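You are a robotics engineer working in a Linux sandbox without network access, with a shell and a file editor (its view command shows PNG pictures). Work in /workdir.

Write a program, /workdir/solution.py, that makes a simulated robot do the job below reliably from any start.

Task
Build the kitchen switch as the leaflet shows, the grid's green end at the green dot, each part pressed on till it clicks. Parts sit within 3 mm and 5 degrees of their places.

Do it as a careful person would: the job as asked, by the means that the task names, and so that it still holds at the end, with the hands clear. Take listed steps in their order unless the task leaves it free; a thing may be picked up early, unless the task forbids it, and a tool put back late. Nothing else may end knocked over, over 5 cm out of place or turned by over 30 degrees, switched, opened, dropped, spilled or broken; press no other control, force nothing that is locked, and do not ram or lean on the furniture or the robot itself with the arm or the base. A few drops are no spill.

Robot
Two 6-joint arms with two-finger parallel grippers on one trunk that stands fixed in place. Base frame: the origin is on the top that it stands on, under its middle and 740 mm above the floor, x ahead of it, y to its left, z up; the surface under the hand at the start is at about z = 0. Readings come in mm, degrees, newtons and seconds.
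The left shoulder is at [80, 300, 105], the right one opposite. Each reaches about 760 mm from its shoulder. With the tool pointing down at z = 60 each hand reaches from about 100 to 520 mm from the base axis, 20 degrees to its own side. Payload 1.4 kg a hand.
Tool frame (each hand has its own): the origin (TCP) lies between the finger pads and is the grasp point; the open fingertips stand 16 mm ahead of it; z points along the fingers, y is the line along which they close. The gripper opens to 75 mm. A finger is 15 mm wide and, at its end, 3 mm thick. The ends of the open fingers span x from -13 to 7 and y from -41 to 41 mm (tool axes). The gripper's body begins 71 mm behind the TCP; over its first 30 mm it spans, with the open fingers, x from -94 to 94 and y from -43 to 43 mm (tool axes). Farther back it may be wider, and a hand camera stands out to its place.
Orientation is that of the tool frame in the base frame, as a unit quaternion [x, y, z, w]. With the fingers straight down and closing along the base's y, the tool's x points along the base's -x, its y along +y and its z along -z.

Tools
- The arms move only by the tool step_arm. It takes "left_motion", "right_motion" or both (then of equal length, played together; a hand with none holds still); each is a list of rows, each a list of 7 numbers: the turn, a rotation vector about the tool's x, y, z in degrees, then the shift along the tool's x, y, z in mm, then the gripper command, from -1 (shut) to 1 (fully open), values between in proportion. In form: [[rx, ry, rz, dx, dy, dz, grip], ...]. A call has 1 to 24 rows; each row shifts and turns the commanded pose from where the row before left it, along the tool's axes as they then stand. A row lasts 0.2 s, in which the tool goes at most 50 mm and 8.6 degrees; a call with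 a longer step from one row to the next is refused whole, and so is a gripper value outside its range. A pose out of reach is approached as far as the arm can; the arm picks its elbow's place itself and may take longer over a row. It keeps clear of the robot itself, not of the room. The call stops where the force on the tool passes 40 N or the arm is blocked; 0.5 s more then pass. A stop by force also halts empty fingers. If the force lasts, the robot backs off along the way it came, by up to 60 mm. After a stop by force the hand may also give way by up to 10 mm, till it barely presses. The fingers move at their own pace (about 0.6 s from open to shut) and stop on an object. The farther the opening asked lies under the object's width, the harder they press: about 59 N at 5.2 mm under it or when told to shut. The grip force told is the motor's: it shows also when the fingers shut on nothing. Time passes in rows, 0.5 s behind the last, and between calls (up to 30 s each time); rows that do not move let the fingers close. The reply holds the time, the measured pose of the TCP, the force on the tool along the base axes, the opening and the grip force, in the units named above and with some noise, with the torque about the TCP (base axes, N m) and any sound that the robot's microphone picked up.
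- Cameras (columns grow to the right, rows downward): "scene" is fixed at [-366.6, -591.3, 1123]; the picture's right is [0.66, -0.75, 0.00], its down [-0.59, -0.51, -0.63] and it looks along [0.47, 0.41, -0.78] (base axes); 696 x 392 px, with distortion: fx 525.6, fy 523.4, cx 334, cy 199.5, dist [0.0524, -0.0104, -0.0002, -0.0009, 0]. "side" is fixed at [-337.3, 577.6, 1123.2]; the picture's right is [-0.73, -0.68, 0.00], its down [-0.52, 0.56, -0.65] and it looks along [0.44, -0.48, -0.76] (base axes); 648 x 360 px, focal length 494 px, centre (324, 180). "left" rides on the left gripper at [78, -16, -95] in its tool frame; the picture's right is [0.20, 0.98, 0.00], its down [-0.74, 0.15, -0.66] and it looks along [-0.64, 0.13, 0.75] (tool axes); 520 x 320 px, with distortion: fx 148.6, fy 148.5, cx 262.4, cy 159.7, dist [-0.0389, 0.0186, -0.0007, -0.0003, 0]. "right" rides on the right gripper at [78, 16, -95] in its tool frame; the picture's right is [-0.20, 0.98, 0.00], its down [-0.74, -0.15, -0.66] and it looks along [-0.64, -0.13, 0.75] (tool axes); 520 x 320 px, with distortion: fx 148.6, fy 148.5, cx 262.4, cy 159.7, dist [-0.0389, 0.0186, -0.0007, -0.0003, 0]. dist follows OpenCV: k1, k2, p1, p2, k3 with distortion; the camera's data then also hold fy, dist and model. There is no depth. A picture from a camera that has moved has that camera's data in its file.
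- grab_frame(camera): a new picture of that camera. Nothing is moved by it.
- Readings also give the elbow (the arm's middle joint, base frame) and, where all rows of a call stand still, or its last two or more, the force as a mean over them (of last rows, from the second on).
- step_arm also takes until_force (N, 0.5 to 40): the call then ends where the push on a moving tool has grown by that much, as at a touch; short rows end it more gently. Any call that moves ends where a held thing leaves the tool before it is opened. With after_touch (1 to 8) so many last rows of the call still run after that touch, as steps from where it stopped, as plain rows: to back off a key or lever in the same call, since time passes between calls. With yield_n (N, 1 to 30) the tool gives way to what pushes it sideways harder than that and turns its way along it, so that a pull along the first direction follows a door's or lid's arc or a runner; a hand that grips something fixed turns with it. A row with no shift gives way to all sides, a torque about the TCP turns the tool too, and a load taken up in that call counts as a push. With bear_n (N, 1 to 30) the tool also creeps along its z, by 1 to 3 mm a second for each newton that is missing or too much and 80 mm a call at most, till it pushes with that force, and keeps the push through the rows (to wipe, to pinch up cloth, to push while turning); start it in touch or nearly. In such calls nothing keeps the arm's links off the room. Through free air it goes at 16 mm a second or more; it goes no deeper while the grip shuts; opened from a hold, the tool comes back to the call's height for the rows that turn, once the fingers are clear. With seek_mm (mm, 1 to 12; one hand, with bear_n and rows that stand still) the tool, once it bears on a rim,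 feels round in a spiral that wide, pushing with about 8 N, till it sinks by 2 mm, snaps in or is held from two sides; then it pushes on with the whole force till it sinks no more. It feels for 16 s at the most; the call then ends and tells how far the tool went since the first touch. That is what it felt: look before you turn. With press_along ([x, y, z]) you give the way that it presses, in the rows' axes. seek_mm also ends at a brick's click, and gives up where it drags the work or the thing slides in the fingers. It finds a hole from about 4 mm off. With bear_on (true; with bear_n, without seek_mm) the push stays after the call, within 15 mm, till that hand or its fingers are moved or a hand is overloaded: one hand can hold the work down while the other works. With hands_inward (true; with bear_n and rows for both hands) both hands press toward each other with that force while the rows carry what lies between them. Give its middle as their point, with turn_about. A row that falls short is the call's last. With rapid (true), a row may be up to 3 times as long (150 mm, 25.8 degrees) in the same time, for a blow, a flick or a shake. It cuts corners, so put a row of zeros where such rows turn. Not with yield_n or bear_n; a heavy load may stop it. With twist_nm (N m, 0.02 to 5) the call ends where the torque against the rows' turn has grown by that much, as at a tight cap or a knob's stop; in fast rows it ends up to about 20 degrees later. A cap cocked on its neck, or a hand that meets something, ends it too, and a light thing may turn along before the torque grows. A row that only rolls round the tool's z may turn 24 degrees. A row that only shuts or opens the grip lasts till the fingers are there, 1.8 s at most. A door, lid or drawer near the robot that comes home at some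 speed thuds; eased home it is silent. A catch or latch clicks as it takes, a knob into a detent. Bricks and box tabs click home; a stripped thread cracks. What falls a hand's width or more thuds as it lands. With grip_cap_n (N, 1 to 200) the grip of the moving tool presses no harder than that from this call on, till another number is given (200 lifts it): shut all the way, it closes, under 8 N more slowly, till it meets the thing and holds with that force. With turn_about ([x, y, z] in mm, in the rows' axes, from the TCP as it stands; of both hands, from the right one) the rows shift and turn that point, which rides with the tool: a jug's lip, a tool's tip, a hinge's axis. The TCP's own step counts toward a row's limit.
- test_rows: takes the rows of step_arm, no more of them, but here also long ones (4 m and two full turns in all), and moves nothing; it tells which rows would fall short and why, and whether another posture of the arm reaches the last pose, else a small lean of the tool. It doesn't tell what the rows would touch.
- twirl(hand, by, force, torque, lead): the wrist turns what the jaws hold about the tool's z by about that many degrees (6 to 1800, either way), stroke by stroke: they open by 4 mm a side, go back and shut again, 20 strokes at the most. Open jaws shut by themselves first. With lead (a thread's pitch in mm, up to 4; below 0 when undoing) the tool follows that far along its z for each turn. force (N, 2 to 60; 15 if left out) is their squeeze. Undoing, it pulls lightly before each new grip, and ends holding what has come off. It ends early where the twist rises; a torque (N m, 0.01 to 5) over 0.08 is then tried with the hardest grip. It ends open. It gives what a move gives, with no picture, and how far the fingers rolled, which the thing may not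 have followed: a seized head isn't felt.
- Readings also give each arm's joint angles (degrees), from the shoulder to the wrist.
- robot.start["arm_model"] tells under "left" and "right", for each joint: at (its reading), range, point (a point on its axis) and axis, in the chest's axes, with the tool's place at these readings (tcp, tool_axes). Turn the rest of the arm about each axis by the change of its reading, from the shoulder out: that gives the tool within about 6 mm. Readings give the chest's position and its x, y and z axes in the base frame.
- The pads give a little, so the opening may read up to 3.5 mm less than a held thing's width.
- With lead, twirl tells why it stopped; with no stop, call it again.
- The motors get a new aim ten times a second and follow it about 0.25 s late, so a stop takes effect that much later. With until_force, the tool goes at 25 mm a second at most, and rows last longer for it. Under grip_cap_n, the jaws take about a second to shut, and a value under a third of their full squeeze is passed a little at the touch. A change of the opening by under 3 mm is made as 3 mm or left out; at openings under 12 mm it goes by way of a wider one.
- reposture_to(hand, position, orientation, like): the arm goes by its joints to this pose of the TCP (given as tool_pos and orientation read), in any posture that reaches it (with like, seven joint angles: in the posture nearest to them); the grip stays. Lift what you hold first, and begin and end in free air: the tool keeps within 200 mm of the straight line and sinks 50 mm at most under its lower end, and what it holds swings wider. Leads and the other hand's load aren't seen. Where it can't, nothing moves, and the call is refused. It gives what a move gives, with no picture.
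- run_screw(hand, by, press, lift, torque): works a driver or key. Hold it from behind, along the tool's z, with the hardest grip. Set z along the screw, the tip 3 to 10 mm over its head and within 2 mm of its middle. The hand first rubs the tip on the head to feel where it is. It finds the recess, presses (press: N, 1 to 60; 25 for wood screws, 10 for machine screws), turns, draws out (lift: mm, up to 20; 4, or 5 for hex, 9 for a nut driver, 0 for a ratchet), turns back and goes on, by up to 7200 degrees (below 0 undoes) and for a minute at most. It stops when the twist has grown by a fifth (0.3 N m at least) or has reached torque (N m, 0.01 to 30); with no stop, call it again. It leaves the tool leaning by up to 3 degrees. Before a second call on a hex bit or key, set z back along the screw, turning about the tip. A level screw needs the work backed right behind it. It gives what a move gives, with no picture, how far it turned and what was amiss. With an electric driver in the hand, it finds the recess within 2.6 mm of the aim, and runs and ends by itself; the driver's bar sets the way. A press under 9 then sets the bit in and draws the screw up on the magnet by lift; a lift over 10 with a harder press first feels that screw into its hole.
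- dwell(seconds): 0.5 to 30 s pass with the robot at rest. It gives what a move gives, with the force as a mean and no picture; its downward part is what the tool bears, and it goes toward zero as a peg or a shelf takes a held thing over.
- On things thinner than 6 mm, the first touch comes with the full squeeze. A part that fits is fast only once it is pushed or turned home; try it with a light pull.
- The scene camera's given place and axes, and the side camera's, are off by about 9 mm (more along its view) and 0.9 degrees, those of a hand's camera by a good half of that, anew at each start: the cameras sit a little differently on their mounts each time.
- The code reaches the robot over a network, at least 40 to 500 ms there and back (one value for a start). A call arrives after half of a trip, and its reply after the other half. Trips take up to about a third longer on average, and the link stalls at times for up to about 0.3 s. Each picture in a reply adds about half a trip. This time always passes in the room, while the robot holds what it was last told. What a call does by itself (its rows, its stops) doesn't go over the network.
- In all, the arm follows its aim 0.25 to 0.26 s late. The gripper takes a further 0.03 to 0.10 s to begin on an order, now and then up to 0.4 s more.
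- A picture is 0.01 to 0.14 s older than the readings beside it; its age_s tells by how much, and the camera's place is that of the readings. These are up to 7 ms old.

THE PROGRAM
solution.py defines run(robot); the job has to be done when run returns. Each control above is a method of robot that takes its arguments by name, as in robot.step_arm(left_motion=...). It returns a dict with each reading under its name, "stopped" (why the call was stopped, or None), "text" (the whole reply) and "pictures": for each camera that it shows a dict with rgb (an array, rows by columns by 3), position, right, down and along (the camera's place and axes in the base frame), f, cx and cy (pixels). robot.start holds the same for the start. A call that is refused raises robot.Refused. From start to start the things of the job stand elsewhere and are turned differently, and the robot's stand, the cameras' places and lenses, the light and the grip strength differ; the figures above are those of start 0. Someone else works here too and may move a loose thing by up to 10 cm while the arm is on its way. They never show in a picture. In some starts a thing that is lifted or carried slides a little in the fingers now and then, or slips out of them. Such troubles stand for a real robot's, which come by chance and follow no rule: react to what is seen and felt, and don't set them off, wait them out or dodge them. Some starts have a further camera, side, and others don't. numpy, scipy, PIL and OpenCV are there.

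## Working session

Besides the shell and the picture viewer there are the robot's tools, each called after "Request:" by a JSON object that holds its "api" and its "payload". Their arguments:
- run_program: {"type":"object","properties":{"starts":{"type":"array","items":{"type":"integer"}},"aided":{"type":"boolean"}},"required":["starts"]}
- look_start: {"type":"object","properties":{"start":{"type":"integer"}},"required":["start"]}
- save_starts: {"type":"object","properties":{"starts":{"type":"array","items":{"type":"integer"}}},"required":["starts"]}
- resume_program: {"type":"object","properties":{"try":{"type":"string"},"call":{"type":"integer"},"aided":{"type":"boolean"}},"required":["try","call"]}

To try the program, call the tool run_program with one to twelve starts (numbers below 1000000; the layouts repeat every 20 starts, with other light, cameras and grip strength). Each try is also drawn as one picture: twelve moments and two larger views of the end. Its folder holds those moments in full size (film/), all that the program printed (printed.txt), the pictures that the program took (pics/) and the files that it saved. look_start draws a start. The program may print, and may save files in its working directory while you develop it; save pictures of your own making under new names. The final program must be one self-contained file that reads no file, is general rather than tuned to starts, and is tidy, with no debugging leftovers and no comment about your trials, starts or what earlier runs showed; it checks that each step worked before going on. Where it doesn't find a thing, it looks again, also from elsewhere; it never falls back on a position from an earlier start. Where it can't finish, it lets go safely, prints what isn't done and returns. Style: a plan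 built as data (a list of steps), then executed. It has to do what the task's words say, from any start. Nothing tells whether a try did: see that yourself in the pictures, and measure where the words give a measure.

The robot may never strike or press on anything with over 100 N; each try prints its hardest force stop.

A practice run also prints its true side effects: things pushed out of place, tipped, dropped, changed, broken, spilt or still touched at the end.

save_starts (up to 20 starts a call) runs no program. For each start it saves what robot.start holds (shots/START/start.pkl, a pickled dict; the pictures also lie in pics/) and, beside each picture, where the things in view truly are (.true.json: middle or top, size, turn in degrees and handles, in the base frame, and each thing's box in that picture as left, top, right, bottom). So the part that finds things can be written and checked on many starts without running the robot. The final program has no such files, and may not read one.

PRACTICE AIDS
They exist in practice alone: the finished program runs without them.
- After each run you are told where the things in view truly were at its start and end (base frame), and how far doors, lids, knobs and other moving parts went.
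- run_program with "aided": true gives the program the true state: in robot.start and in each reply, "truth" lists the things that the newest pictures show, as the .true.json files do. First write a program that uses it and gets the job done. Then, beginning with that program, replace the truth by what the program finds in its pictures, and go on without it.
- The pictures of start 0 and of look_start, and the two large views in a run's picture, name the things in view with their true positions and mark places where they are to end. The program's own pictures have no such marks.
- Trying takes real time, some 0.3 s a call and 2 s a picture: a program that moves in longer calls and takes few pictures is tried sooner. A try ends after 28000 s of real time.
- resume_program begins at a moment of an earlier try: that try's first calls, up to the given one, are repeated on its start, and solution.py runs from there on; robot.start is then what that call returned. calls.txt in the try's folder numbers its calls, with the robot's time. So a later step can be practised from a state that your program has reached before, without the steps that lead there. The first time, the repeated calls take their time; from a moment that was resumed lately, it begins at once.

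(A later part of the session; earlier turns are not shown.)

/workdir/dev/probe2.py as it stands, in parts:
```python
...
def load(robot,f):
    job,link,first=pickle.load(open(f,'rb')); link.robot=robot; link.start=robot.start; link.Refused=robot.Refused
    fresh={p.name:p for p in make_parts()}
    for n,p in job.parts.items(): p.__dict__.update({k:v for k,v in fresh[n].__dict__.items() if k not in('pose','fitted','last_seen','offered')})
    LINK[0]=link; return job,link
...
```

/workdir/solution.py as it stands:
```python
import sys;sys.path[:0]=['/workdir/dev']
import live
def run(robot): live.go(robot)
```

```bash
cd /workdir; cat src/s12_scout.py src/s13_fit.py src/s14_job.py
```

```text
from s11_plan import *  # DEV
def shot(*a, **k): pass  # DEV


# -------------------------------------------------------------------------- keeping track

RIGID = spread(0.05, 0.05, 0.05, 0.02, 0.02, 0.02)


class Scout:
    """Keeps track of the block and the parts, which someone may move at any time."""

    def __init__(self, robot, room, parts):
        self.robot, self.room, self.parts = robot, room, parts
        self.block, self.boards = None, {}

    def map_room(self):
        """Calibrates both arms and finds all things, from scratch."""
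        room = self.room
        room.things, room.unseen = [], True
        for arm in room.arms:
            arm.errors = USUAL_ERRORS.copy()
            arm.resync()
            room.park(arm)
        survey = Survey(self.robot, room)
        survey.find_block()
        for arm in room.arms:
            survey.calibrate(arm)
            survey.find_board(arm)
        survey.find_leaflet()
        room.things += self.parts
        room.unseen, self.block, self.boards = False, survey.block, survey.boards
        for arm, board in survey.boards.items():
            self.recognise([part for part in self.parts if part.hand == arm.name], survey.overviews[arm], board.middle, 220)

    def blockers(self, *but):
        """What may hide a part; set a little lower, so that nothing hides what stands on it."""
        return [(shape, shift(0, 0, -1.5) @ pose) for shape, pose in self.room.obstacles(but)]

    def arm_for(self, point):
        arm = self.room.arms[int(point[1] < 0)]
        self.room.make_room_for(arm)
        return arm

    def recognise(self, parts, views, middle, reach):
        grid = np.stack(np.meshgrid(*[np.linspace(-reach, reach, 15)] * 2), axis=-1).reshape(-1, 2) + middle[:2]
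        heights = support_heights(grid, self.room.obstacles(self.parts))
        supports = [level for level in (0, BOARD_TOP, BLOCK_TOP, BLOCK_TOP + 10) if (np.abs(heights - level) < 4).any()]
        evidence = Evidence(views, middle[:2] - reach, middle[:2] + reach, 2)
        recognise(parts, evidence, supports, self.blockers(*parts, *self.boards.values()), self.block)
        for part in parts: note("  recognised", part.name, "%.2f" % getattr(part, "merit", -1), None if part.pose is None else (part.middle, round(angle_between(part.pose[:3, 2], UP))))  # DEV

    def overview(self, middle):
        arm = self.arm_for(middle)
        return self.room.tour(arm, self.room.viewpoints(arm, middle * (1, 1, 0) + 15 * UP, (190, 230), 8, 14, 70))

    def refind(self, thing, views, widely=True):
        """Fits a thing that stands on the table anew; tells whether it was seen."""
        others = [(shape, pose) for shape, pose in self.blockers(thing) if shape is not LEAFLET]
        fit = Fit(thing.shape, thing.pose, views, STANDING, NEAR, others)
        if widely and fit.score < 0.35:
            evidence = Evidence(views, thing.pose[:2, 3] - 260, thing.pose[:2, 3] + 260, 3)
            attitude = shift(*-thing.pose[:3, 3]) @ thing.pose
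            found = evidence.search(thing.shape, [attitude @ yaw for yaw in yaws(-88, 90, 4)], 3)
            fit = max([fit] + [Fit(thing.shape, pose, views, STANDING, WIDE, others) for _, pose in found], key=lambda fit: fit.score)
        note("  refind", thing.name, "%.2f" % fit.score, untwist(inv(thing.pose) @ fit.pose))  # DEV
        if fit.score > 0.15:
            motion = stood(fit.pose) @ inv(thing.pose)
            for each in [part for part in self.parts if part.pose is not None and part.offered and thing is self.block] + [thing]:
                each.pose = motion @ each.pose
        return fit.score > 0.15

    def find_block(self):
        if not self.refind(self.block, self.overview(self.block.middle)):
            raise Trouble("the block is no longer where it was")

    def search(self, part):
        """Looks for a lost part where it was seen last, then all over the table."""
        places = [(x, y, 0) for y in (0, 200, -200, 400, -400) for x in (380, 200)]
        near = self.boards[self.room.arms[part.hand == "right"]].middle if part.last_seen is None else part.last_seen
        for middle in [near] + sorted(np.array(places), key=lambda place: np.linalg.norm(place - near)):
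            views = self.overview(middle)
            if np.linalg.norm(self.block.middle - middle) < 200:
                self.refind(self.block, views)
            self.check_round(middle, views)
            if len(views) > 2:
                self.recognise([each for each in self.parts if each.pose is None and not each.fitted], views, middle, 170)
            if part.pose is not None:
                return
        raise Trouble(f"the {part.name} wasn't found")

    def check_round(self, middle, views, but=()):
        """Forgets the places of those parts near a point that the views should show and don't."""
        gone = []
        for part in self.parts:
            if part.pose is None or part in but or np.linalg.norm(part.middle - middle) > 130 + part.shape.radius:
                continue
            others = self.blockers(part)
            showing = [view for view in views if Match(view, part.shape, part.pose, 3, others).share > 0.6]
            if showing:
                sight = Sight(part, part.pose, best_views(showing, part.shape, part.pose, 4, others), others)
                if sight.merit < 0.6 * LEAST_MERIT:
                    note("  gone", part.name, sight.merit)  # DEV
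                    part.lose()
                    gone.append(part)
        return gone

    def inspect(self, part):
        """Finds a part's exact pose from close by, and makes sure of what lies round it."""
        if part.pose is None:
            self.search(part)
        middle, arm = part.middle, self.arm_for(part.middle)
        distances = np.array([105, 135]) + 0.7 * part.shape.radius
        views = self.room.tour(arm, self.room.viewpoints(arm, middle, distances, 4, 30, margin=14))
        if len(views) < 2:
            raise Trouble(f"the {part.name} can't be seen from close by")
        if np.linalg.norm(middle - self.block.middle) < 130 and not self.refind(self.block, views, False):
            self.find_block()
        self.recognise([part], views, middle, part.shape.radius + 30)
        if part.pose is None:
            raise Trouble(f"the {part.name} is no longer where it was")
        if part.shape is KNOB and not part.in_place(self.block, part.pose):
            self.find_bore(part, arm, views)
        shot("inspect", views[:3], [(part.shape, part.pose)])  # DEV
        gone = self.check_round(middle, views, [part])
        if gone:
            self.recognise(gone, views + self.overview(gone[0].last_seen), gone[0].last_seen, 170)

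    def find_bore(self, knob, arm, views):
        """Tells the knob's ends apart, if need be by looking along it."""
        def askew(joints):
            return -abs(unit((arm.tool_at(joints) @ MOUNTS[arm.side])[:3, 3] - knob.middle) @ knob.pose[:3, 2])

        if abs(bore_vote(views, knob.pose)) < 0.8:
            postures = self.room.viewpoints(arm, knob.middle, (115, 150), 20, 40, margin=14)
            views = views + self.room.tour(arm, sorted(postures, key=askew)[:2])
        if bore_vote(views, knob.pose) < 0:
            knob.pose = knob.pose @ END_OVER_END
        note("  bore vote", bore_vote(views, knob.pose))  # DEV

    def block_in(self, view, others=()):
        """The block's pose as one view has it, which takes up what is left of that arm's errors."""
        trust = spread(3, 3, 0.8, 0.3, 0.3, 1.5)
        fit = Fit(self.block.shape, self.block.pose, [view], trust, NEAR, others, slack=RIGID)
        note("   block %.2f" % fit.score, untwist(inv(self.block.pose) @ fit.pose))  # DEV
        if fit.score < 0.15:
            self.find_block()
            raise Trouble("the block has moved")
        return fit.pose

    def add_to_block(self, part):
        part.fitted, part.offered, part.pose = True, False, None
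        solids = self.block.shape.solids + [solid.placed(part.seat) for solid in part.shape.solids]
        self.block.shape = Shape(solids, 2.5)
from s12_scout import *  # DEV


# ------------------------------------------------------------------------------- handling

HOVER = 28.0
GRIPPED, SLID = spread(1, 0.4, 1, 0.7, 1.5, 0.7), spread(4, 0.8, 4, 2, 12, 2)
PECKS = [(0, 0), (0, 0)] + [(r * np.cos(a), r * np.sin(a)) for r, a in zip(np.linspace(0.8, 2, 6), np.arange(6) * 2.4)]
PRESSING_FORCES = range(8, 51, 6)


def footprint(shape, low):
    """The corners of a shape's outline, at a height."""
    x, y, _ = shape.size / 2
    return np.array([(a * x, b * y, low) for a in (-1, 1) for b in (-1, 1)])


class Fitter:
    """Takes parts, carries them, sets them in and presses them home."""

    def __init__(self, room, scout):
        self.room, self.scout, self.barred = room, scout, []
        self.taken_from, self.known_grasp, self.presses, self.old_clicks = None, None, 0, 0

    @property
    def clicked(self):
        """Whether the part in work has clicked."""
        return self.room.clicks > self.old_clicks

    def fit(self, part):
        """Brings a part to its seat, by way of as many rests as it takes."""
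        for arm in self.room.arms:
            self.room.back_off(arm)
        for _ in range(16):
            holders = [arm for arm in self.room.arms if arm.held is part]
            if holders:
                self.carry(*holders)
                continue
            self.open_hands()
            self.scout.inspect(part)
            if self.is_home(part):
                self.scout.add_to_block(part)
                self.barred, self.presses, self.old_clicks = [], 0, self.room.clicks
                return
            if part.in_place(self.scout.block, part.pose) and (self.presses < 2 or self.clicked):
                self.press(part)
            else:
                self.take(part)
        raise Trouble(f"the {part.name} didn't get to its place")

    def is_home(self, part):
        """A part is home if it has clicked and is seen on its seat, or if it lies flush and no press moves it."""
        aside, above, angle = part.off_seat(self.scout.block, part.pose)
        note("  HOME?", part.name, "%.2f %.1f %.1f %.1f" % (part.merit, aside, above, angle), self.clicked, self.presses)  # DEV
        if self.clicked:
            return aside < 3 and abs(above) < 3 and angle < 5 or self.presses > 2 and part.in_place(self.scout.block, part.pose)
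        if self.presses >= 2 and aside < 1.5 and abs(above) < 1 and angle < 4:
            print(f"the {part.name} lies flush, but no click was heard")
            return True
        return False

    def open_hands(self):
        for arm in self.room.arms:
            if arm.opening < 25:
                arm.set_opening(40)

    def plan(self, part):
        planner = Planner(self.room, self.scout.block, part, self.barred)
        leg = planner.first_leg()
        note("  plan %.2f" % planner.best[0], *["%s%+d(z%d o%d)" % (planner.holds[c][0].name[0], angle_between((planner.poses[r] @ planner.holds[c][1].pose)[:3, 2], -UP) * np.sign((planner.poses[r] @ planner.holds[c][1].pose)[2, 0] + 1e-4), apply(planner.poses[r], part.shape.corners)[:, 2].min() + .5, planner.holds[c][1].opening) for r, c in planner.best[1]])  # DEV
        return leg

    def hover(self, arm, tool, height):
        goal = arm.joints_for(tool)
        if joint_room(goal) < 1:
            raise NoWay(f"the {arm.name} arm can't reach that far")
        self.room.make_room_for(arm)
        self.room.travel(arm, arm.raised(goal, height))

    def spot(self, part, pose, views):
        """Corrects a lying part's pose by the views of the hand that is about to take it."""
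        others = self.scout.blockers(part)
        fit = Fit(part.shape, part.pose, views, spread(1, 1, 1, 1.2, 1.2, 1.2), NEAR[1:], others, pose, VIEW_SLACK * 4)
        note("   spot %.2f %.2f" % (fit.score, fit.matches[0].share), untwist(inv(pose) @ fit.pose, part.shape.middle))  # DEV
        shot("spot", views[-1:], [(part.shape, fit.pose)])  # DEV
        if fit.score < 0.08 or part.shape.mismatch(pose, fit.pose) > 7:
            raise Trouble(f"the {part.name} isn't seen where it should be")
        part.pose = fit.pose

    def reach(self, arm, part, grasp):
        """Lowers the open fingers round a part."""
        pose = part.pose
        self.hover(arm, pose @ grasp.pose, 45)
        above = arm.look()
        self.spot(part, pose, [above])
        pads = np.array([FINGERTIPS + (0, y, z) for y in (-25, 25) for z in (0, -20)])
        allowed = np.maximum((2.4, 2.4, 1.8), 3.5 * np.abs(grasp.pose[:3, 1]))
        for attempt in range(3):
            arm.descend(arm.line_up(arm.joints_for(part.pose @ grasp.pose), pads, 1.0), 1.0)
            self.spot(part, pose, [above, arm.look()])
            miss = apply(inv(part.pose) @ arm.tool, FINGERTIPS) - apply(grasp.pose, FINGERTIPS)
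            note("   miss", miss)  # DEV
            if (np.abs(miss) < allowed * (1 + attempt / 4)).all():
                return
            arm.lift(40)
            if np.linalg.norm(miss) > 7:
                break
        raise Trouble(f"the fingers didn't get round the {part.name}")

    def take(self, part):
        arm, part.pose, grasp, _, _ = self.plan(part)
        self.barred.append((arm, part.pose @ grasp.pose))
        arm.set_opening(grasp.opening)
        self.reach(arm, part, grasp)
        slip = untwist(inv(arm.tool) @ part.pose @ grasp.pose) * (1, 0, 1, 0, 1, 0)
        arm.set_opening(0)
        note("   opening", arm.opening, grasp.width)  # DEV
        if not -4.5 < arm.opening - grasp.width < 1.5:
            arm.set_opening(grasp.opening)
            arm.lift(45)
            raise Trouble(f"the {part.name} wasn't caught well")
        arm.held, arm.held_width, arm.loose_opening = part, arm.opening, grasp.opening
        arm.grasp = self.known_grasp = twist(slip) @ inv(grasp.pose)
        self.taken_from, self.presses, part.offered = part.pose, 0, False
        arm.lift(45)
        self.check_grasp(arm, arm.look())
        self.barred.pop()

    def check_grasp(self, arm, view):
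        """Measures how the part sits in the fingers, where it may have slid."""
        part, guess = arm.held, view.tool @ self.known_grasp
        axes = np.kron(np.eye(2), self.known_grasp[:3, :3])
        fit = Fit(part.shape, guess, [view], axes.T @ GRIPPED @ axes, NEAR[2:], slack=RIGID)
        slid = max((Fit(part.shape, shift(0, 0, -drop) @ guess, [view], axes.T @ SLID @ axes, NEAR, centre=guess, slack=RIGID)
                    for drop in (0, 4, 8)), key=lambda fit: fit.score)
        note("   slip? %.2f" % slid.score, untwist(inv(guess) @ slid.pose, part.shape.middle))  # DEV
        note("   grasp %.2f %.2f" % (fit.score, fit.matches[0].share), untwist(inv(guess) @ fit.pose, part.shape.middle), arm.opening)  # DEV
        if slid.score > 1.25 * fit.score + 0.05:
            fit, self.known_grasp = slid, inv(view.tool) @ slid.pose
            note("   SLID")  # DEV
        shot("grasp", [view], [(part.shape, fit.pose)])  # DEV
        arm.grasp, part.pose = inv(view.tool) @ fit.pose, fit.pose
        if part.shape is KNOB and bore_vote([view], part.pose) < -1:
            arm.grasp = self.known_grasp = arm.grasp @ END_OVER_END
            self.taken_from, part.pose = self.taken_from @ END_OVER_END, part.pose @ END_OVER_END
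            raise Trouble("the knob is held upside down")

    def let_go(self, arm):
        part = arm.held
        arm.relax()
        part.pose, arm.held = arm.tool @ arm.grasp, None
        arm.set_opening(arm.loose_opening)
        arm.lift(45)

    def carry(self, arm):
        try:
            leg = self.plan(arm.held)
        except NoWay:
            self.barred += [(arm, self.taken_from @ inv(arm.grasp))] * 2
            self.put_down(arm, self.taken_from)
            raise
        self.barred.append((arm, leg.stop @ inv(arm.grasp)))
        if leg.final:
            self.set_in(arm, inv(self.scout.block.pose) @ leg.stop)
        else:
            self.put_down(arm, leg.stop)
            self.barred.pop()

    def put_down(self, arm, rest):
        part = arm.held
        self.hover(arm, rest @ inv(arm.grasp), 35)
        self.check_grasp(arm, arm.look())
        goal = arm.line_up(arm.joints_for(rest @ inv(arm.grasp)), apply(arm.grasp, footprint(part.shape, 0)), 2.0)
        arm.lower(arm.raised(goal, -5))
        note("   put down", untwist(inv(rest) @ arm.tool @ arm.grasp, part.shape.middle), (arm.tool @ arm.grasp)[2, 3] - rest[2, 3])  # DEV
        if (arm.tool @ arm.grasp)[2, 3] - rest[2, 3] > 8 and rest is not self.taken_from:
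            raise Trouble(f"something is in the way of putting the {part.name} down")
        self.let_go(arm)

    def peck(self, arm, seat, offset):
        """Lowers the held part onto what takes it; returns its seat as seen and how far above that it stops."""
        part, view = arm.held, arm.look()
        self.check_grasp(arm, view)
        seat = self.scout.block_in(view, [(part.shape, part.pose)]) @ seat
        goal = arm.joints_for(shift(*offset, part.entry) @ seat @ inv(arm.grasp))
        if joint_room(goal) < 1:
            raise NoWay(f"the {arm.name} arm can't reach that far")
        foot = footprint(part.shape, part.shape.corners[:, 2].min())
        arm.lower(arm.raised(arm.line_up(goal, apply(arm.grasp, foot), 0.5), -min(part.entry + 4, 12)))
        note("   peck %.1f %.1f" % offset, untwist(inv(seat) @ arm.tool @ arm.grasp), "lead", arm.aim - arm.joints)  # DEV
        if (inv(seat) @ arm.tool @ arm.grasp)[2, 3] > part.depth:
            self.push(arm, apply(arm.tool @ arm.grasp, foot.mean(0)), (3, 6))
            note("   pushed", untwist(inv(seat) @ arm.tool @ arm.grasp))  # DEV
        return seat, (inv(seat) @ arm.tool @ arm.grasp)[2, 3]

    def set_in(self, arm, place):
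        part, arm.held.offered = arm.held, True
        self.hover(arm, self.scout.block.pose @ shift(0, 0, part.entry) @ place @ inv(arm.grasp), HOVER)
        for offset in PECKS:
            seat, above = self.peck(arm, place, offset)
            if above < part.depth or self.clicked:
                break
            arm.lift(HOVER * 0.6)
        else:
            self.barred += self.barred[-1:] * 2
            raise Trouble(f"the {part.name} doesn't go in")
        if above > 3 and not self.clicked:
            line = [arm.joints_for(shift(0, 0, height) @ seat @ inv(arm.grasp)) for height in np.linspace(above, 0, 5)[1:]]
            if min(map(joint_room, line)) > 1:
                arm.follow(line, 5, free=False)
            note("   slid", untwist(inv(seat) @ arm.tool @ arm.grasp), "lead", arm.aim - arm.joints)  # DEV
            self.push(arm, apply(seat, (0, 0, 5)), (6,))
        self.let_go(arm)
        if not self.clicked:
            self.press(part)

    def push(self, arm, point, forces):
        """Pushes harder and harder till there is a new click."""
        base, clicks = arm.joints, self.room.clicks
        for force in forces:
            if arm.bear(base, point, force)["stopped"] or self.room.clicks > clicks:
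                break
            note("    push", force, arm.tool[:3, 3], arm.force)  # DEV
        arm.relax()

    def pressing_hand(self, part):
        """The arm and the tool's pose on the block that suit best to press a part."""
        def ease(arm, tool):
            joints = arm.joints_for(self.scout.block.pose @ tool)
            if joint_room(joints) < 3:
                return -99
            clearance = self.room.gauge(arm, opening, self.room.obstacles([part, self.scout.block]))(joints)
            return min(joint_room(joints), 15) + min(clearance, 10) + 2 * (not arm.parked)

        opening, top = part.tips
        tools = [part.seat @ shift(0, 0, top) @ yaw @ DOWNWARD @ shift(*-FINGERTIPS) for yaw in yaws(0, 360, 180)]
        return max(itertools.product(self.room.arms, tools), key=lambda pair: ease(*pair))

    def press(self, part):
        """Presses a part that stands in its place home with the fingertips."""
        block, (arm, tool) = self.scout.block, self.pressing_hand(part)
        self.hover(arm, block.pose @ tool, HOVER + part.entry / 2)
        arm.set_opening(part.tips[0])
        view = arm.look()
        seen = self.scout.block_in(view, [(part.shape, part.pose)])
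        guesses = [seen @ shift(0, 0, height) @ part.seat for height in np.arange(1, part.entry, 5)]
        fit = max((Fit(part.shape, guess, [view], spread(1, 1, 3, 3, 3, 2), NEAR[1:], [(block.shape, shift(0, 0, -1.5) @ seen)],
                       slack=RIGID) for guess in guesses), key=lambda fit: fit.score)
        note("   stands %.2f %.2f" % (fit.score, fit.matches[0].share), untwist(inv(seen @ part.seat) @ fit.pose))  # DEV
        shot("stands", [view], [(part.shape, fit.pose)])  # DEV
        if fit.score < 0.1 and not self.presses:
            self.presses += 1
            raise Trouble(f"the {part.name} isn't seen in its place")
        self.presses += 1
        goal = arm.line_up(arm.joints_for(shift(0, 0, 2) @ seen @ tool), FINGERTIPS + np.array([(0, -15, 0), (0, 15, 0)]), 0.9)
        arm.lower(arm.raised(goal, -4))
        note("   touch", untwist(inv(seen @ tool) @ arm.tool, FINGERTIPS), "lead", arm.aim - arm.joints)  # DEV
        self.push(arm, apply(arm.tool, FINGERTIPS), PRESSING_FORCES)
        note("   pressed", untwist(inv(seen @ tool) @ arm.tool, FINGERTIPS))  # DEV
        arm.lift(45)
        part.pose = block.pose @ part.seat

    def clear_hands(self):
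        """Puts back what a hand still holds and takes both hands away from the work."""
        for arm in sorted(self.room.arms, key=lambda arm: arm.parked):
            self.room.back_off(arm)
            if arm.held:
                self.put_down(arm, self.taken_from)
            self.room.park(arm)
from s13_fit import *  # DEV


# -------------------------------------------------------------------------------- the job

Step = namedtuple("Step", "action subject attempts")
PLAN = [Step("survey", "table", 4),
        Step("fit", "grid", 10),
        Step("fit", "dimmer", 10),
        Step("fit", "black switch", 10),
        Step("fit", "red switch", 10),
        Step("fit", "fuse module", 10),
        Step("fit", "cover", 10),
        Step("fit", "fuse carrier", 10),
        Step("fit", "knob", 10)]
LAST_STEP = Step("clear", "hands", 4)


class Job:
    """Carries out the steps of the plan."""

    def __init__(self, robot):
        self.robot, self.room = robot, Room([Arm(robot, name) for name in SIDES])
        self.parts = {part.name: part for part in make_parts()}
        self.scout = Scout(robot, self.room, list(self.parts.values()))
        self.fitter = Fitter(self.room, self.scout)

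    def survey(self, _):
        self.scout.map_room()

    def fit(self, name):
        self.fitter.fit(self.parts[name])

    def clear(self, _):
        self.fitter.clear_hands()

    def attempt(self, step):
        """Tells whether the step worked in one of its attempts."""
        for _ in range(step.attempts):
            note("STEP", step.action, step.subject)  # DEV
            try:
                getattr(self, step.action)(step.subject)
                return True
            except (Trouble, self.robot.Refused, np.linalg.LinAlgError) as trouble:
                print(f"{step.action} {step.subject}: {trouble}")
                note("TROUBLE", trouble)  # DEV
        return False


def run(robot):
    job = Job(robot)
    undone = list(itertools.dropwhile(job.attempt, PLAN))
    if not job.attempt(LAST_STEP):
        undone.append(LAST_STEP)
    print("Not done: " + ", ".join(f"{step.action} {step.subject}" for step in undone) if undone else "Done.")
```

```bash
cd /workdir; ls -t dev | head -30; ls runs | sed 's/_start.*//' | uniq -c | tr '\n' ' '; df -h /workdir | tail -1; for f in $(ls -t dev/*.py | head -4); do echo "== $f"; head -60 $f; done
```

```text
st.py
__pycache__
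probe2.py
sum
r2.py
live.py
probe.py
g1.py
devsol.py
build.py
m.py
n
k1.py
r1.py
p1_7.pkl
p1_13.pkl
p1_4.pkl
p1_10.pkl
p1_3.pkl
p1_8.pkl
p1_1.pkl
p5.py
q1.py
q2.py
off.py
p4.py
c9.py
p3.py
p2.py
p1.py
      1 002       1 003       3 004       4 005       1 006       2 007      12 008       8 009       2 010       2 011       2 012       2 013       6 014       2 015       7 016       1 017       1 018       1 019       1 020       1 021       1 022       2 023 /dev/vda        252G  5.0G   77G   7% /
== dev/st.py
import sys,glob,pickle;sys.path[:0]=['/workdir/src','/workdir/dev']
import live
from live import *
import s6_arm
np.set_printoptions(precision=2,suppress=True,linewidth=170)
def state(run,s,i):
    f=glob.glob(f'/workdir/runs/{run}_start{s}/state_{i}_*.pkl')[0]
    job,link,_=pickle.load(open(f,'rb')); live.LINK[0]=link; return job,link
def saved(run,s,n,tag,arm):
    V,P=pickle.load(open(f'/workdir/runs/{run}_start{s}/shots/{n:04d}_{tag}.pkl','rb')); out=[]
    for d in V:
        v=HandView.__new__(HandView); v.image=cv2.imdecode(d['jpg'],1); v.__dict__.update({k:d[k] for k in('focal','centre','pose','tool','seat','opening','wood')})
        v.blinds=[(hand_blind(round(v.opening),1.5),inv(v.seat))]; v.arm=arm; out.append(v)
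    return out,P
def show(items,cols=3,size=400):
    sys.path[:0]=['/workdir/v']
    from mont import mont
    cv2.imwrite('/workdir/v/a.png',mont([draw(v,it,size=size,pad=30,text=t,gamma=.75,cropn=1) for v,it,t in items],cols))
import json
def picview(f,arm,opening=40):
    d=json.load(open(f[:-4]+'.json')); d['rgb']=cv2.imread(f)[...,::-1].copy()
    tool=fixed_view(d).pose@inv(MOUNTS[arm.side]@shift(0,0,0)); 
    nominal=np.eye(4); nominal[:3,:3]=MOUNTS[arm.side][:3,:3]; nominal[:3,3]=MOUNTS[arm.side][:3,3]
    a=copy.copy(arm); a.posture=Posture(arm.side,inverse(arm.side,tool),np.zeros(6)); a.opening=opening
    return HandView(d,a)
== dev/probe2.py
import sys;sys.path[:0]=['/workdir/dev']
from live import *
import live
np.set_printoptions(precision=1,suppress=True,linewidth=170)
def load(robot,f):
    job,link,first=pickle.load(open(f,'rb')); link.robot=robot; link.start=robot.start; link.Refused=robot.Refused
    fresh={p.name:p for p in make_parts()}
    for n,p in job.parts.items(): p.__dict__.update({k:v for k,v in fresh[n].__dict__.items() if k not in('pose','fitted','last_seen','offered')})
    LINK[0]=link; return job,link
G=[None,None]
def tell(tag,arm,link):
    v=arm.look(); cv2.imwrite(f'p_{link.n}.jpg',v.image[...,::-1])
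    f=Fit(GRID,v.tool@G[1],[v],spread(3,1,4,10,5,2),NEAR,slack=RIGID); G[1]=inv(v.tool)@f.pose
    print(tag,'F',arm.force,'op',arm.opening,'inhand %.2f'%f.score,untwist(inv(G[0])@G[1]),[(link.truth[n]['centre'],link.truth[n]['tilt'],link.truth[n]['foot_top_z']) for n in('switch grid','switch frame board')])
def go(robot,f):
    job,link=load(robot,f); fit=job.fitter; part=job.parts['grid']
    job.scout.inspect(part)
    arm,part.pose,grasp,_,_=fit.plan(part)
    grasp=grasp._replace(pose=shift(0,0,-8.5)@grasp.pose)
    arm.set_opening(grasp.opening); fit.reach(arm,part,grasp); arm.set_opening(0)
    G[0]=G[1]=inv(grasp.pose)
    tell('grip',arm,link)
    tool=arm.tool; board=job.scout.boards[arm]
    k=np.sign((inv(part.pose)@board.pose)[1,3]); print('k',k,'tip z',apply(tool,FINGERTIPS))
    pivot=np.array([0,27*k,-8])
    def at(a,up=0): return arm.joints_for(shift(0,0,up)@part.pose@twist(np.array([0,0,0,-k*a,0,0]),pivot)@inv(part.pose)@tool)
    for a0,a1 in ((0,10),(10,20),(20,30),(30,40)):
        arm.follow([at(a,-5) for a in np.linspace(a0,a1,4)],8,free=False)
        tell('roll %d'%a1,arm,link)
    arm.follow([at(40,12)],8,free=False); tell('up',arm,link)
    arm.follow([at(20,18),at(0,25)],8,free=False); tell('up',arm,link)
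== dev/r2.py
# plan all parts from the checkpoints of a run
import sys;sys.path[:0]=['/workdir/dev']
from st import *
import s13_fit
s13_fit.note=lambda *a:print(*a,end='')
run,s=sys.argv[1].split(':')
for i in range(1,9):
    try: job,link=state(run,s,i)
    except IndexError: break
    fresh={p.name:p for p in make_parts()}
    for n,p in job.parts.items(): p.__dict__.update({k:v for k,v in fresh[n].__dict__.items() if k not in('pose','fitted','last_seen')})
    p=job.parts[PLAN[i].subject]; job.fitter.barred=[]
    if p.pose is None: continue
    t=time.time(); print(s,p.name[:6],end='')
    try: job.fitter.plan(p)
    except Trouble as e: print(e,end='')
    print(' %.1fs'%(time.time()-t))
== dev/live.py
"""DEV harness: logs, overlays, checkpoints."""
import os; os.environ['OMP_NUM_THREADS']=os.environ['OPENBLAS_NUM_THREADS']='1'
import sys,pickle,time,traceback;sys.path[:0]=['/workdir/src','/workdir/dev']
import s14_job,s13_fit,s12_scout,s6_arm
from s14_job import *
from dbg import draw
cv2.setNumThreads(1)
class Link:
    def __init__(s,robot): s.robot=robot; s.start=robot.start; s.Refused=robot.Refused; s.n=0; s.truth={}
    def __getstate__(s): return dict(n=s.n,truth=s.truth)
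    def __setstate__(s,d): s.__dict__.update(d)
    def __getattr__(s,name):
        if name.startswith('__'): raise AttributeError(name)
        def call(**k):
            s.n+=1; r=getattr(s.robot,name)(**k); s.truth.update({t['name']:t for t in r.get('truth',[])}); return r
        return call
LINK=[None]
def shot(tag,views,items):
    os.makedirs('shots',exist_ok=True); n=LINK[0].n
    for i,v in enumerate(views):
        try: cv2.imwrite(f'shots/{n:04d}_{tag}{i}.jpg',draw(v,items,size=400,pad=30,text=f'{n} {tag}',gamma=.75,cropn=1))
        except Exception as e: pass
    if tag in SAVE: pickle.dump(([dict(jpg=cv2.imencode('.jpg',v.image,[1,96])[1],focal=v.focal,centre=v.centre,pose=v.pose,tool=v.tool,seat=v.seat,opening=v.opening,wood=v.wood) for v in views],[p for _,p in items]),open(f'shots/{n:04d}_{tag}.pkl','wb'))
SAVE=("grasp","stands","inspect")
for m in (s12_scout,s13_fit): m.shot=shot
_note=s6_arm.note
def note(*a): _note('%4d'%LINK[0].n,*a)
for m in list(sys.modules.values()):
    if getattr(m,'note',None) is _note: m.note=note
def go(robot,resume=None,upto=99):
    first=0
    if resume:
        job,link,first=pickle.load(open(resume,'rb')); link.robot=robot; link.start=robot.start; link.Refused=robot.Refused
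        fresh={p.name:p for p in make_parts()}
        for n,p in job.parts.items(): p.__dict__.update({k:v for k,v in fresh[n].__dict__.items() if k not in('pose','fitted','last_seen','offered')})
    else: link=Link(robot); job=Job(link)
    LINK[0]=link
    try:
        for i,step in list(enumerate(PLAN))[first:upto]:
            if i: pickle.dump((job,link,i),open(f'state_{i}_{link.n}.pkl','wb'))
            if not job.attempt(step): print('FAILED',step); break
        job.attempt(LAST_STEP)
    except Exception: traceback.print_exc(limit=-3,file=sys.stdout)
    pickle.dump(s6_arm.LAND,open('land.pkl','wb')); print('cpu %.0f calls %d'%(time.process_time(),link.n))
```

```bash
cd /workdir; python3 - <<'E'
import pickle,numpy as np
np.set_printoptions(precision=2,suppress=True,linewidth=170)
d=pickle.load(open('runs/023_start1/sweep.pkl','rb'))
print(type(d),len(d)); 
x=d[0] if isinstance(d,(list,tuple)) else d
print(type(x), x if not isinstance(x,dict) else x.keys())
for e in d[:30]: print(e)
E
ls runs/023_start1; cat runs/023_start1/solution.py 2>/dev/null | head -60; cat dev/n dev/sum
```

```text
<class 'tuple'> 2
<class 'list'> [('left', 0, [array([-23.07,  -9.94,  99.96,  60.38,  90.56,   0.09]), array([ -6.69, -10.21, 100.29,  60.4 ,  90.13,  -0.1 ]), array([-15.19, -10.01, 100.06,  60.4 ,  90.32,  -0.09])]), ('left', 1, [array([-15.26, -18.4 , 100.17,  60.29,  90.12,  -0.11]), array([-15.14,  -1.64,  99.97,  60.52,  90.5 ,  -0.01]), array([-15.18, -10.11, 100.09,  60.4 ,  90.31,  -0.08])]), ('left', 2, [array([-15.08, -10.08,  91.82,  60.3 ,  90.29,   0.01]), array([-15.18, -10.02, 108.32,  60.41,  90.4 ,  -0.12]), array([-15.22, -10.04, 100.08,  60.38,  90.32,  -0.1 ])]), ('left', 3, [array([-15.19, -10.04, 100.04,  52.38,  90.19,  -0.02]), array([-15.18,  -9.98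, 100.06,  67.96,  90.47,  -0.08]), array([-15.22, -10.04, 100.05,  60.27,  90.32,  -0.1 ])]), ('left', 4, [array([-15.17, -10.  ,  99.99,  60.52,  82.17,  -0.06]), array([-15.19, -10.08, 100.12,  60.18,  98.49,  -0.12]), array([-15.13, -10.03, 100.01,  60.35,  90.12,  -0.09])]), ('left', 5, [array([-15.09, -10.01, 100.03,  60.34,  90.22,  -8.23]), array([-15.17, -10.03, 100.  ,  60.31,  90.2 ,   8.12]), array([-15.08, -10.03, 100.01,  60.33,  90.18,  -0.01])]), ('left', 0, [array([16.52,  5.27, 80.11, 50.01, 69.88, 49.71]), array([33.13,  4.79, 80.51, 49.92, 69.58, 49.8 ]), array([24.53,  5.05, 80.31, 49.94, 69.68, 49.7 ])]), ('left', 1, [array([24.44, -2.68, 80.19, 49.98, 69.48, 49.7 ]), array([24.69, 13.23, 80.31, 49.89, 69.9 , 49.7 ]), array([24.51,  5.3 , 80.27, 49.88, 69.7 , 49.72])]), ('left', 2, [array([24.46,  5.34, 71.68, 49.82, 69.6 , 49.88]), array([24.64,  5.41, 88.11, 50.  , 69.9 , 49.57]), array([24.5 ,  5.41, 80.01, 49.91, 69.71, 49.69])]), ('left', 3, [array([24.54,  5.36, 80.01, 41.72, 69.69, 49.9 ]), array([24.51,  5.45, 79.9 , 57.18, 69.79, 49.52]), array([24.51,  5.43, 79.91, 50.3 , 69.71, 49.71])]), ('left', 4, [array([24.55,  5.44, 79.85, 50.52, 62.  , 49.7 ]), array([24.58,  5.37, 79.95, 50.19, 78.12, 49.77]), array([24.58,  5.41, 79.93, 50.32, 69.99, 49.73])]), ('left', 5, [array([24.52,  5.41, 79.89, 50.3 , 70.02, 41.62]), array([24.58,  5.44, 79.89, 50.28, 70.04, 57.62]), array([24.52,  5.44, 79.89, 50.28, 70.01, 49.61])]), ('right', 0, [array([-22.96, -10.18, 100.2 ,  60.28,  90.35,   0.21]), array([ -6.83, -10.06, 100.13,  60.27,  89.83,  -0.44]), array([-15.01, -10.08, 100.1 ,  60.27,  90.12,  -0.09])]), ('right', 1, [array([-14.91, -18.25, 100.64,  59.89,  90.18,  -0.11]), array([-15.01,  -1.83,  99.58,  60.71,  90.02,  -0.08]), array([-14.93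, -10.24, 100.16,  60.21,  90.13,  -0.1 ])]), ('right', 2, [array([-14.9 , -10.27,  92.09,  60.17,  90.09,  -0.1 ]), array([-14.93, -10.01, 108.2 ,  60.3 ,  90.03,  -0.09]), array([-14.88, -10.16, 100.4 ,  60.21,  90.09,  -0.12])]), ('right', 3, [array([-14.91, -10.15, 100.38,  52.31,  90.1 ,  -0.18]), array([-14.87, -10.13, 100.38,  68.18,  90.08,   0.03]), array([-14.81, -10.13, 100.36,  60.12,  90.1 ,  -0.1 ])]), ('right', 4, [array([-14.87, -10.15, 100.4 ,  60.07,  82.01,  -0.07]), array([-14.96, -10.13, 100.32,  60.23,  97.77,  -0.13]), array([-14.81, -10.14, 100.37,  60.13,  90.11,  -0.1 ])]), ('right', 5, [array([-14.89, -10.14, 100.36,  60.11,  90.21,  -8.09]), array([-14.86, -10.16, 100.37,  60.14,  90.19,   8.  ]), array([-14.92, -10.09, 100.28,  60.2 ,  90.17,  -0.1 ])]), ('right', 0, [array([17.01,  5.11, 80.22, 49.81, 70.59, 50.17]), array([33.16,  4.67, 80.59, 49.91, 70.01, 49.83]), array([24.97,  4.98, 80.3 , 49.9 , 70.31, 50.01])]), ('right', 1, [array([24.96, -2.57, 80.75, 49.51, 70.02, 50.  ]), array([25.2 , 12.8 , 79.68, 50.27, 70.52, 50.  ]), array([25.05,  5.47, 80.2 , 49.89, 70.3 , 50.01])]), ('right', 2, [array([25.12,  5.47, 72.2 , 49.82, 70.19, 50.11]), array([25.14,  5.64, 88.21, 49.99, 70.48, 49.89]), array([25.14,  5.61, 80.09, 49.87, 70.29, 49.99])]), ('right', 3, [array([25.29,  5.5 , 80.17, 41.69, 70.29, 50.23]), array([25.14,  5.56, 80.1 , 57.62, 70.41, 49.82]), array([25.21,  5.56, 80.08, 50.19, 70.29, 50.  ])]), ('right', 4, [array([25.24,  5.6 , 79.98, 50.3 , 62.09, 49.99]), array([25.24,  5.49, 80.12, 50.02, 78.4 , 50.03]), array([25.25,  5.57, 80.02, 50.15, 70.19, 50.03])]), ('right', 5, [array([25.22,  5.58, 80.02, 50.14, 70.19, 41.93]), array([25.31,  5.55, 80.05, 50.11, 70.18, 58.42]), array([25.31,  5.52, 80.03, 50.11, 70.22, 50.18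])])]
[('left', 0, [array([-23.07,  -9.94,  99.96,  60.38,  90.56,   0.09]), array([ -6.69, -10.21, 100.29,  60.4 ,  90.13,  -0.1 ]), array([-15.19, -10.01, 100.06,  60.4 ,  90.32,  -0.09])]), ('left', 1, [array([-15.26, -18.4 , 100.17,  60.29,  90.12,  -0.11]), array([-15.14,  -1.64,  99.97,  60.52,  90.5 ,  -0.01]), array([-15.18, -10.11, 100.09,  60.4 ,  90.31,  -0.08])]), ('left', 2, [array([-15.08, -10.08,  91.82,  60.3 ,  90.29,   0.01]), array([-15.18, -10.02, 108.32,  60.41,  90.4 ,  -0.12]), array([-15.22, -10.04, 100.08,  60.38,  90.32,  -0.1 ])]), ('left', 3, [array([-15.19, -10.04, 100.04,  52.38,  90.19,  -0.02]), array([-15.18,  -9.98, 100.06,  67.96,  90.47,  -0.08]), array([-15.22, -10.04, 100.05,  60.27,  90.32,  -0.1 ])]), ('left', 4, [array([-15.17, -10.  ,  99.99,  60.52,  82.17,  -0.06]), array([-15.19, -10.08, 100.12,  60.18,  98.49,  -0.12]), array([-15.13, -10.03, 100.01,  60.35,  90.12,  -0.09])]), ('left', 5, [array([-15.09, -10.01, 100.03,  60.34,  90.22,  -8.23]), array([-15.17, -10.03, 100.  ,  60.31,  90.2 ,   8.12]), array([-15.08, -10.03, 100.01,  60.33,  90.18,  -0.01])]), ('left', 0, [array([16.52,  5.27, 80.11, 50.01, 69.88, 49.71]), array([33.13,  4.79, 80.51, 49.92, 69.58, 49.8 ]), array([24.53,  5.05, 80.31, 49.94, 69.68, 49.7 ])]), ('left', 1, [array([24.44, -2.68, 80.19, 49.98, 69.48, 49.7 ]), array([24.69, 13.23, 80.31, 49.89, 69.9 , 49.7 ]), array([24.51,  5.3 , 80.27, 49.88, 69.7 , 49.72])]), ('left', 2, [array([24.46,  5.34, 71.68, 49.82, 69.6 , 49.88]), array([24.64,  5.41, 88.11, 50.  , 69.9 , 49.57]), array([24.5 ,  5.41, 80.01, 49.91, 69.71, 49.69])]), ('left', 3, [array([24.54,  5.36, 80.01, 41.72, 69.69, 49.9 ]), array([24.51,  5.45, 79.9 , 57.18, 69.79, 49.52]), array([24.51,  5.43, 79.91, 50.3 , 69.71, 49.71])]), ('left',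 4, [array([24.55,  5.44, 79.85, 50.52, 62.  , 49.7 ]), array([24.58,  5.37, 79.95, 50.19, 78.12, 49.77]), array([24.58,  5.41, 79.93, 50.32, 69.99, 49.73])]), ('left', 5, [array([24.52,  5.41, 79.89, 50.3 , 70.02, 41.62]), array([24.58,  5.44, 79.89, 50.28, 70.04, 57.62]), array([24.52,  5.44, 79.89, 50.28, 70.01, 49.61])]), ('right', 0, [array([-22.96, -10.18, 100.2 ,  60.28,  90.35,   0.21]), array([ -6.83, -10.06, 100.13,  60.27,  89.83,  -0.44]), array([-15.01, -10.08, 100.1 ,  60.27,  90.12,  -0.09])]), ('right', 1, [array([-14.91, -18.25, 100.64,  59.89,  90.18,  -0.11]), array([-15.01,  -1.83,  99.58,  60.71,  90.02,  -0.08]), array([-14.93, -10.24, 100.16,  60.21,  90.13,  -0.1 ])]), ('right', 2, [array([-14.9 , -10.27,  92.09,  60.17,  90.09,  -0.1 ]), array([-14.93, -10.01, 108.2 ,  60.3 ,  90.03,  -0.09]), array([-14.88, -10.16, 100.4 ,  60.21,  90.09,  -0.12])]), ('right', 3, [array([-14.91, -10.15, 100.38,  52.31,  90.1 ,  -0.18]), array([-14.87, -10.13, 100.38,  68.18,  90.08,   0.03]), array([-14.81, -10.13, 100.36,  60.12,  90.1 ,  -0.1 ])]), ('right', 4, [array([-14.87, -10.15, 100.4 ,  60.07,  82.01,  -0.07]), array([-14.96, -10.13, 100.32,  60.23,  97.77,  -0.13]), array([-14.81, -10.14, 100.37,  60.13,  90.11,  -0.1 ])]), ('right', 5, [array([-14.89, -10.14, 100.36,  60.11,  90.21,  -8.09]), array([-14.86, -10.16, 100.37,  60.14,  90.19,   8.  ]), array([-14.92, -10.09, 100.28,  60.2 ,  90.17,  -0.1 ])]), ('right', 0, [array([17.01,  5.11, 80.22, 49.81, 70.59, 50.17]), array([33.16,  4.67, 80.59, 49.91, 70.01, 49.83]), array([24.97,  4.98, 80.3 , 49.9 , 70.31, 50.01])]), ('right', 1, [array([24.96, -2.57, 80.75, 49.51, 70.02, 50.  ]), array([25.2 , 12.8 , 79.68, 50.27, 70.52, 50.  ]), array([25.05,  5.47, 80.2 , 49.89, 70.3 , 50.01])]), ('right', 2,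 [array([25.12,  5.47, 72.2 , 49.82, 70.19, 50.11]), array([25.14,  5.64, 88.21, 49.99, 70.48, 49.89]), array([25.14,  5.61, 80.09, 49.87, 70.29, 49.99])]), ('right', 3, [array([25.29,  5.5 , 80.17, 41.69, 70.29, 50.23]), array([25.14,  5.56, 80.1 , 57.62, 70.41, 49.82]), array([25.21,  5.56, 80.08, 50.19, 70.29, 50.  ])]), ('right', 4, [array([25.24,  5.6 , 79.98, 50.3 , 62.09, 49.99]), array([25.24,  5.49, 80.12, 50.02, 78.4 , 50.03]), array([25.25,  5.57, 80.02, 50.15, 70.19, 50.03])]), ('right', 5, [array([25.22,  5.58, 80.02, 50.14, 70.19, 41.93]), array([25.31,  5.55, 80.05, 50.11, 70.18, 58.42]), array([25.31,  5.52, 80.03, 50.11, 70.22, 50.18])])]
{'left': {'at': [0.58, 25.1, 0.0, 76.55, 78.75, 89.25, 0.95], 'range': [[-148.0, 173.0], [-88.0, 118.0], [0.0, 0.0], [2.0, 175.0], [-88.0, 88.0], [2.0, 178.0], [-118.0, 118.0]], 'point': [[60.0, 300.0, -40.9], [80.0, 299.8, 0.0], [80.0, 299.8, 0.0], [192.0, 298.7, 239.1], [444.0, 296.1, 248.4], [483.0, 295.8, 174.1], [443.3, 295.7, 139.1]], 'axis': [[0.0, 0.0, -1.0], [0.01, 1.0, 0.0], [0.0, 0.0, 0.0], [0.01, 1.0, 0.0], [0.01, 1.0, 0.0], [0.9999, -0.01, -0.007], [0.0071, 0.0131, 0.9999]], 'slides': [False, False, False, False, False, False, False], 'tcp': [398.3, 293.7, 8.4], 'tool_axes': [[-1.0, -0.0066, 0.0072], [-0.0067, 0.9999, -0.013], [-0.0071, -0.0131, -0.9999]]}, 'right': {'at': [0.51, 25.75, 0.0, 73.71, 81.53, 89.16, 0.89], 'range': [[-148.0, 173.0], [-88.0, 118.0], [0.0, 0.0], [2.0, 175.0], [-88.0, 88.0], [2.0, 178.0], [-118.0, 118.0]], 'point': [[60.0, -300.0, -40.9], [80.0, -299.8, 0.0], [80.0, -299.8, 0.0], [194.7, -298.8, 237.8], [446.2, -296.5, 256.7], [484.4, -296.2, 182.1], [444.3, -296.0, 147.4]], 'axis': [[0.0, 0.0, 1.0], [-0.009, 1.0, 0.0], [0.0, 0.0, 0.0], [-0.009, 1.0, 0.0], [-0.009, 1.0, 0.0], [-0.9998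, -0.009, 0.0172], [-0.0174, 0.0145, -0.9997]], 'slides': [False, False, False, False, False, False, False], 'tcp': [398.0, -293.9, 17.3], 'tool_axes': [[-0.9998, 0.0065, 0.0175], [0.0068, 0.9999, 0.0144], [-0.0174, 0.0145, -0.9997]]}}
calls.txt
film
film.png
pics
printed.txt
solution.py
sweep.pkl
import sys;sys.path[:0]=['/workdir/dev']
import live
from live import *
def run(robot):
    link=Link(robot); LINK[0]=link; out=[]
    for name in SIDES:
        arm=Arm(link,name); arm.resync()
        for base in ([-15,-10,100,60,90,0],[25,5,80,50,70,50]):
            base=np.array(base,float)
            arm.follow([base])
            for j in range(6):
                e=np.eye(6)[j]; j0=arm.joints; Q=[]
                for a in (-8,8,0):
                    t=j0+e*a; w=e*np.sign(a-(arm.joints-j0)[j])
                    path=arm.timed([arm.joints*e+j0*(1-e),t],20)
                    arm.send([arm.aimed(r,w) for r in (*path,path[-1],path[-1])]); Q.append(arm.joints)
                out.append((name,j,Q))
        arm.follow([PARKED])
    pickle.dump((out,robot.start['arm_model']),open('sweep.pkl','wb'))
#!/bin/bash
# n run start [from] [to] [exclude-regex]
cut -c1-170 /workdir/runs/$1_start$2/notes.txt | grep -Ev ">> taken|stops so far|${5:-zzzz}" | awk -v a=${3:-0} -v b=${4:-99999} '$1>=a && $1<=b' | sed -E 's/ +/ /g; s/\[ /[/g; s/ \]/]/g; s/array//g'
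#!/bin/bash
# sum run : short summary of each start
for d in /workdir/runs/$1_start*; do echo "== ${d##*/}: $(tail -3 $d/printed.txt | tr '\n' '|' | tail -c 200)"; grep -E "TROUBLE|SLID|>> " $d/notes.txt | grep -Ev "heard: snap" | cut -c1-${2:-110} | sed -E 's/ +/ /g' | head -${3:-14}; grep "STEP" $d/notes.txt | awk '{k=$3 $4 $5; if(k!=p) printf "%s ",$1; p=k} END{print ""}'; done
```

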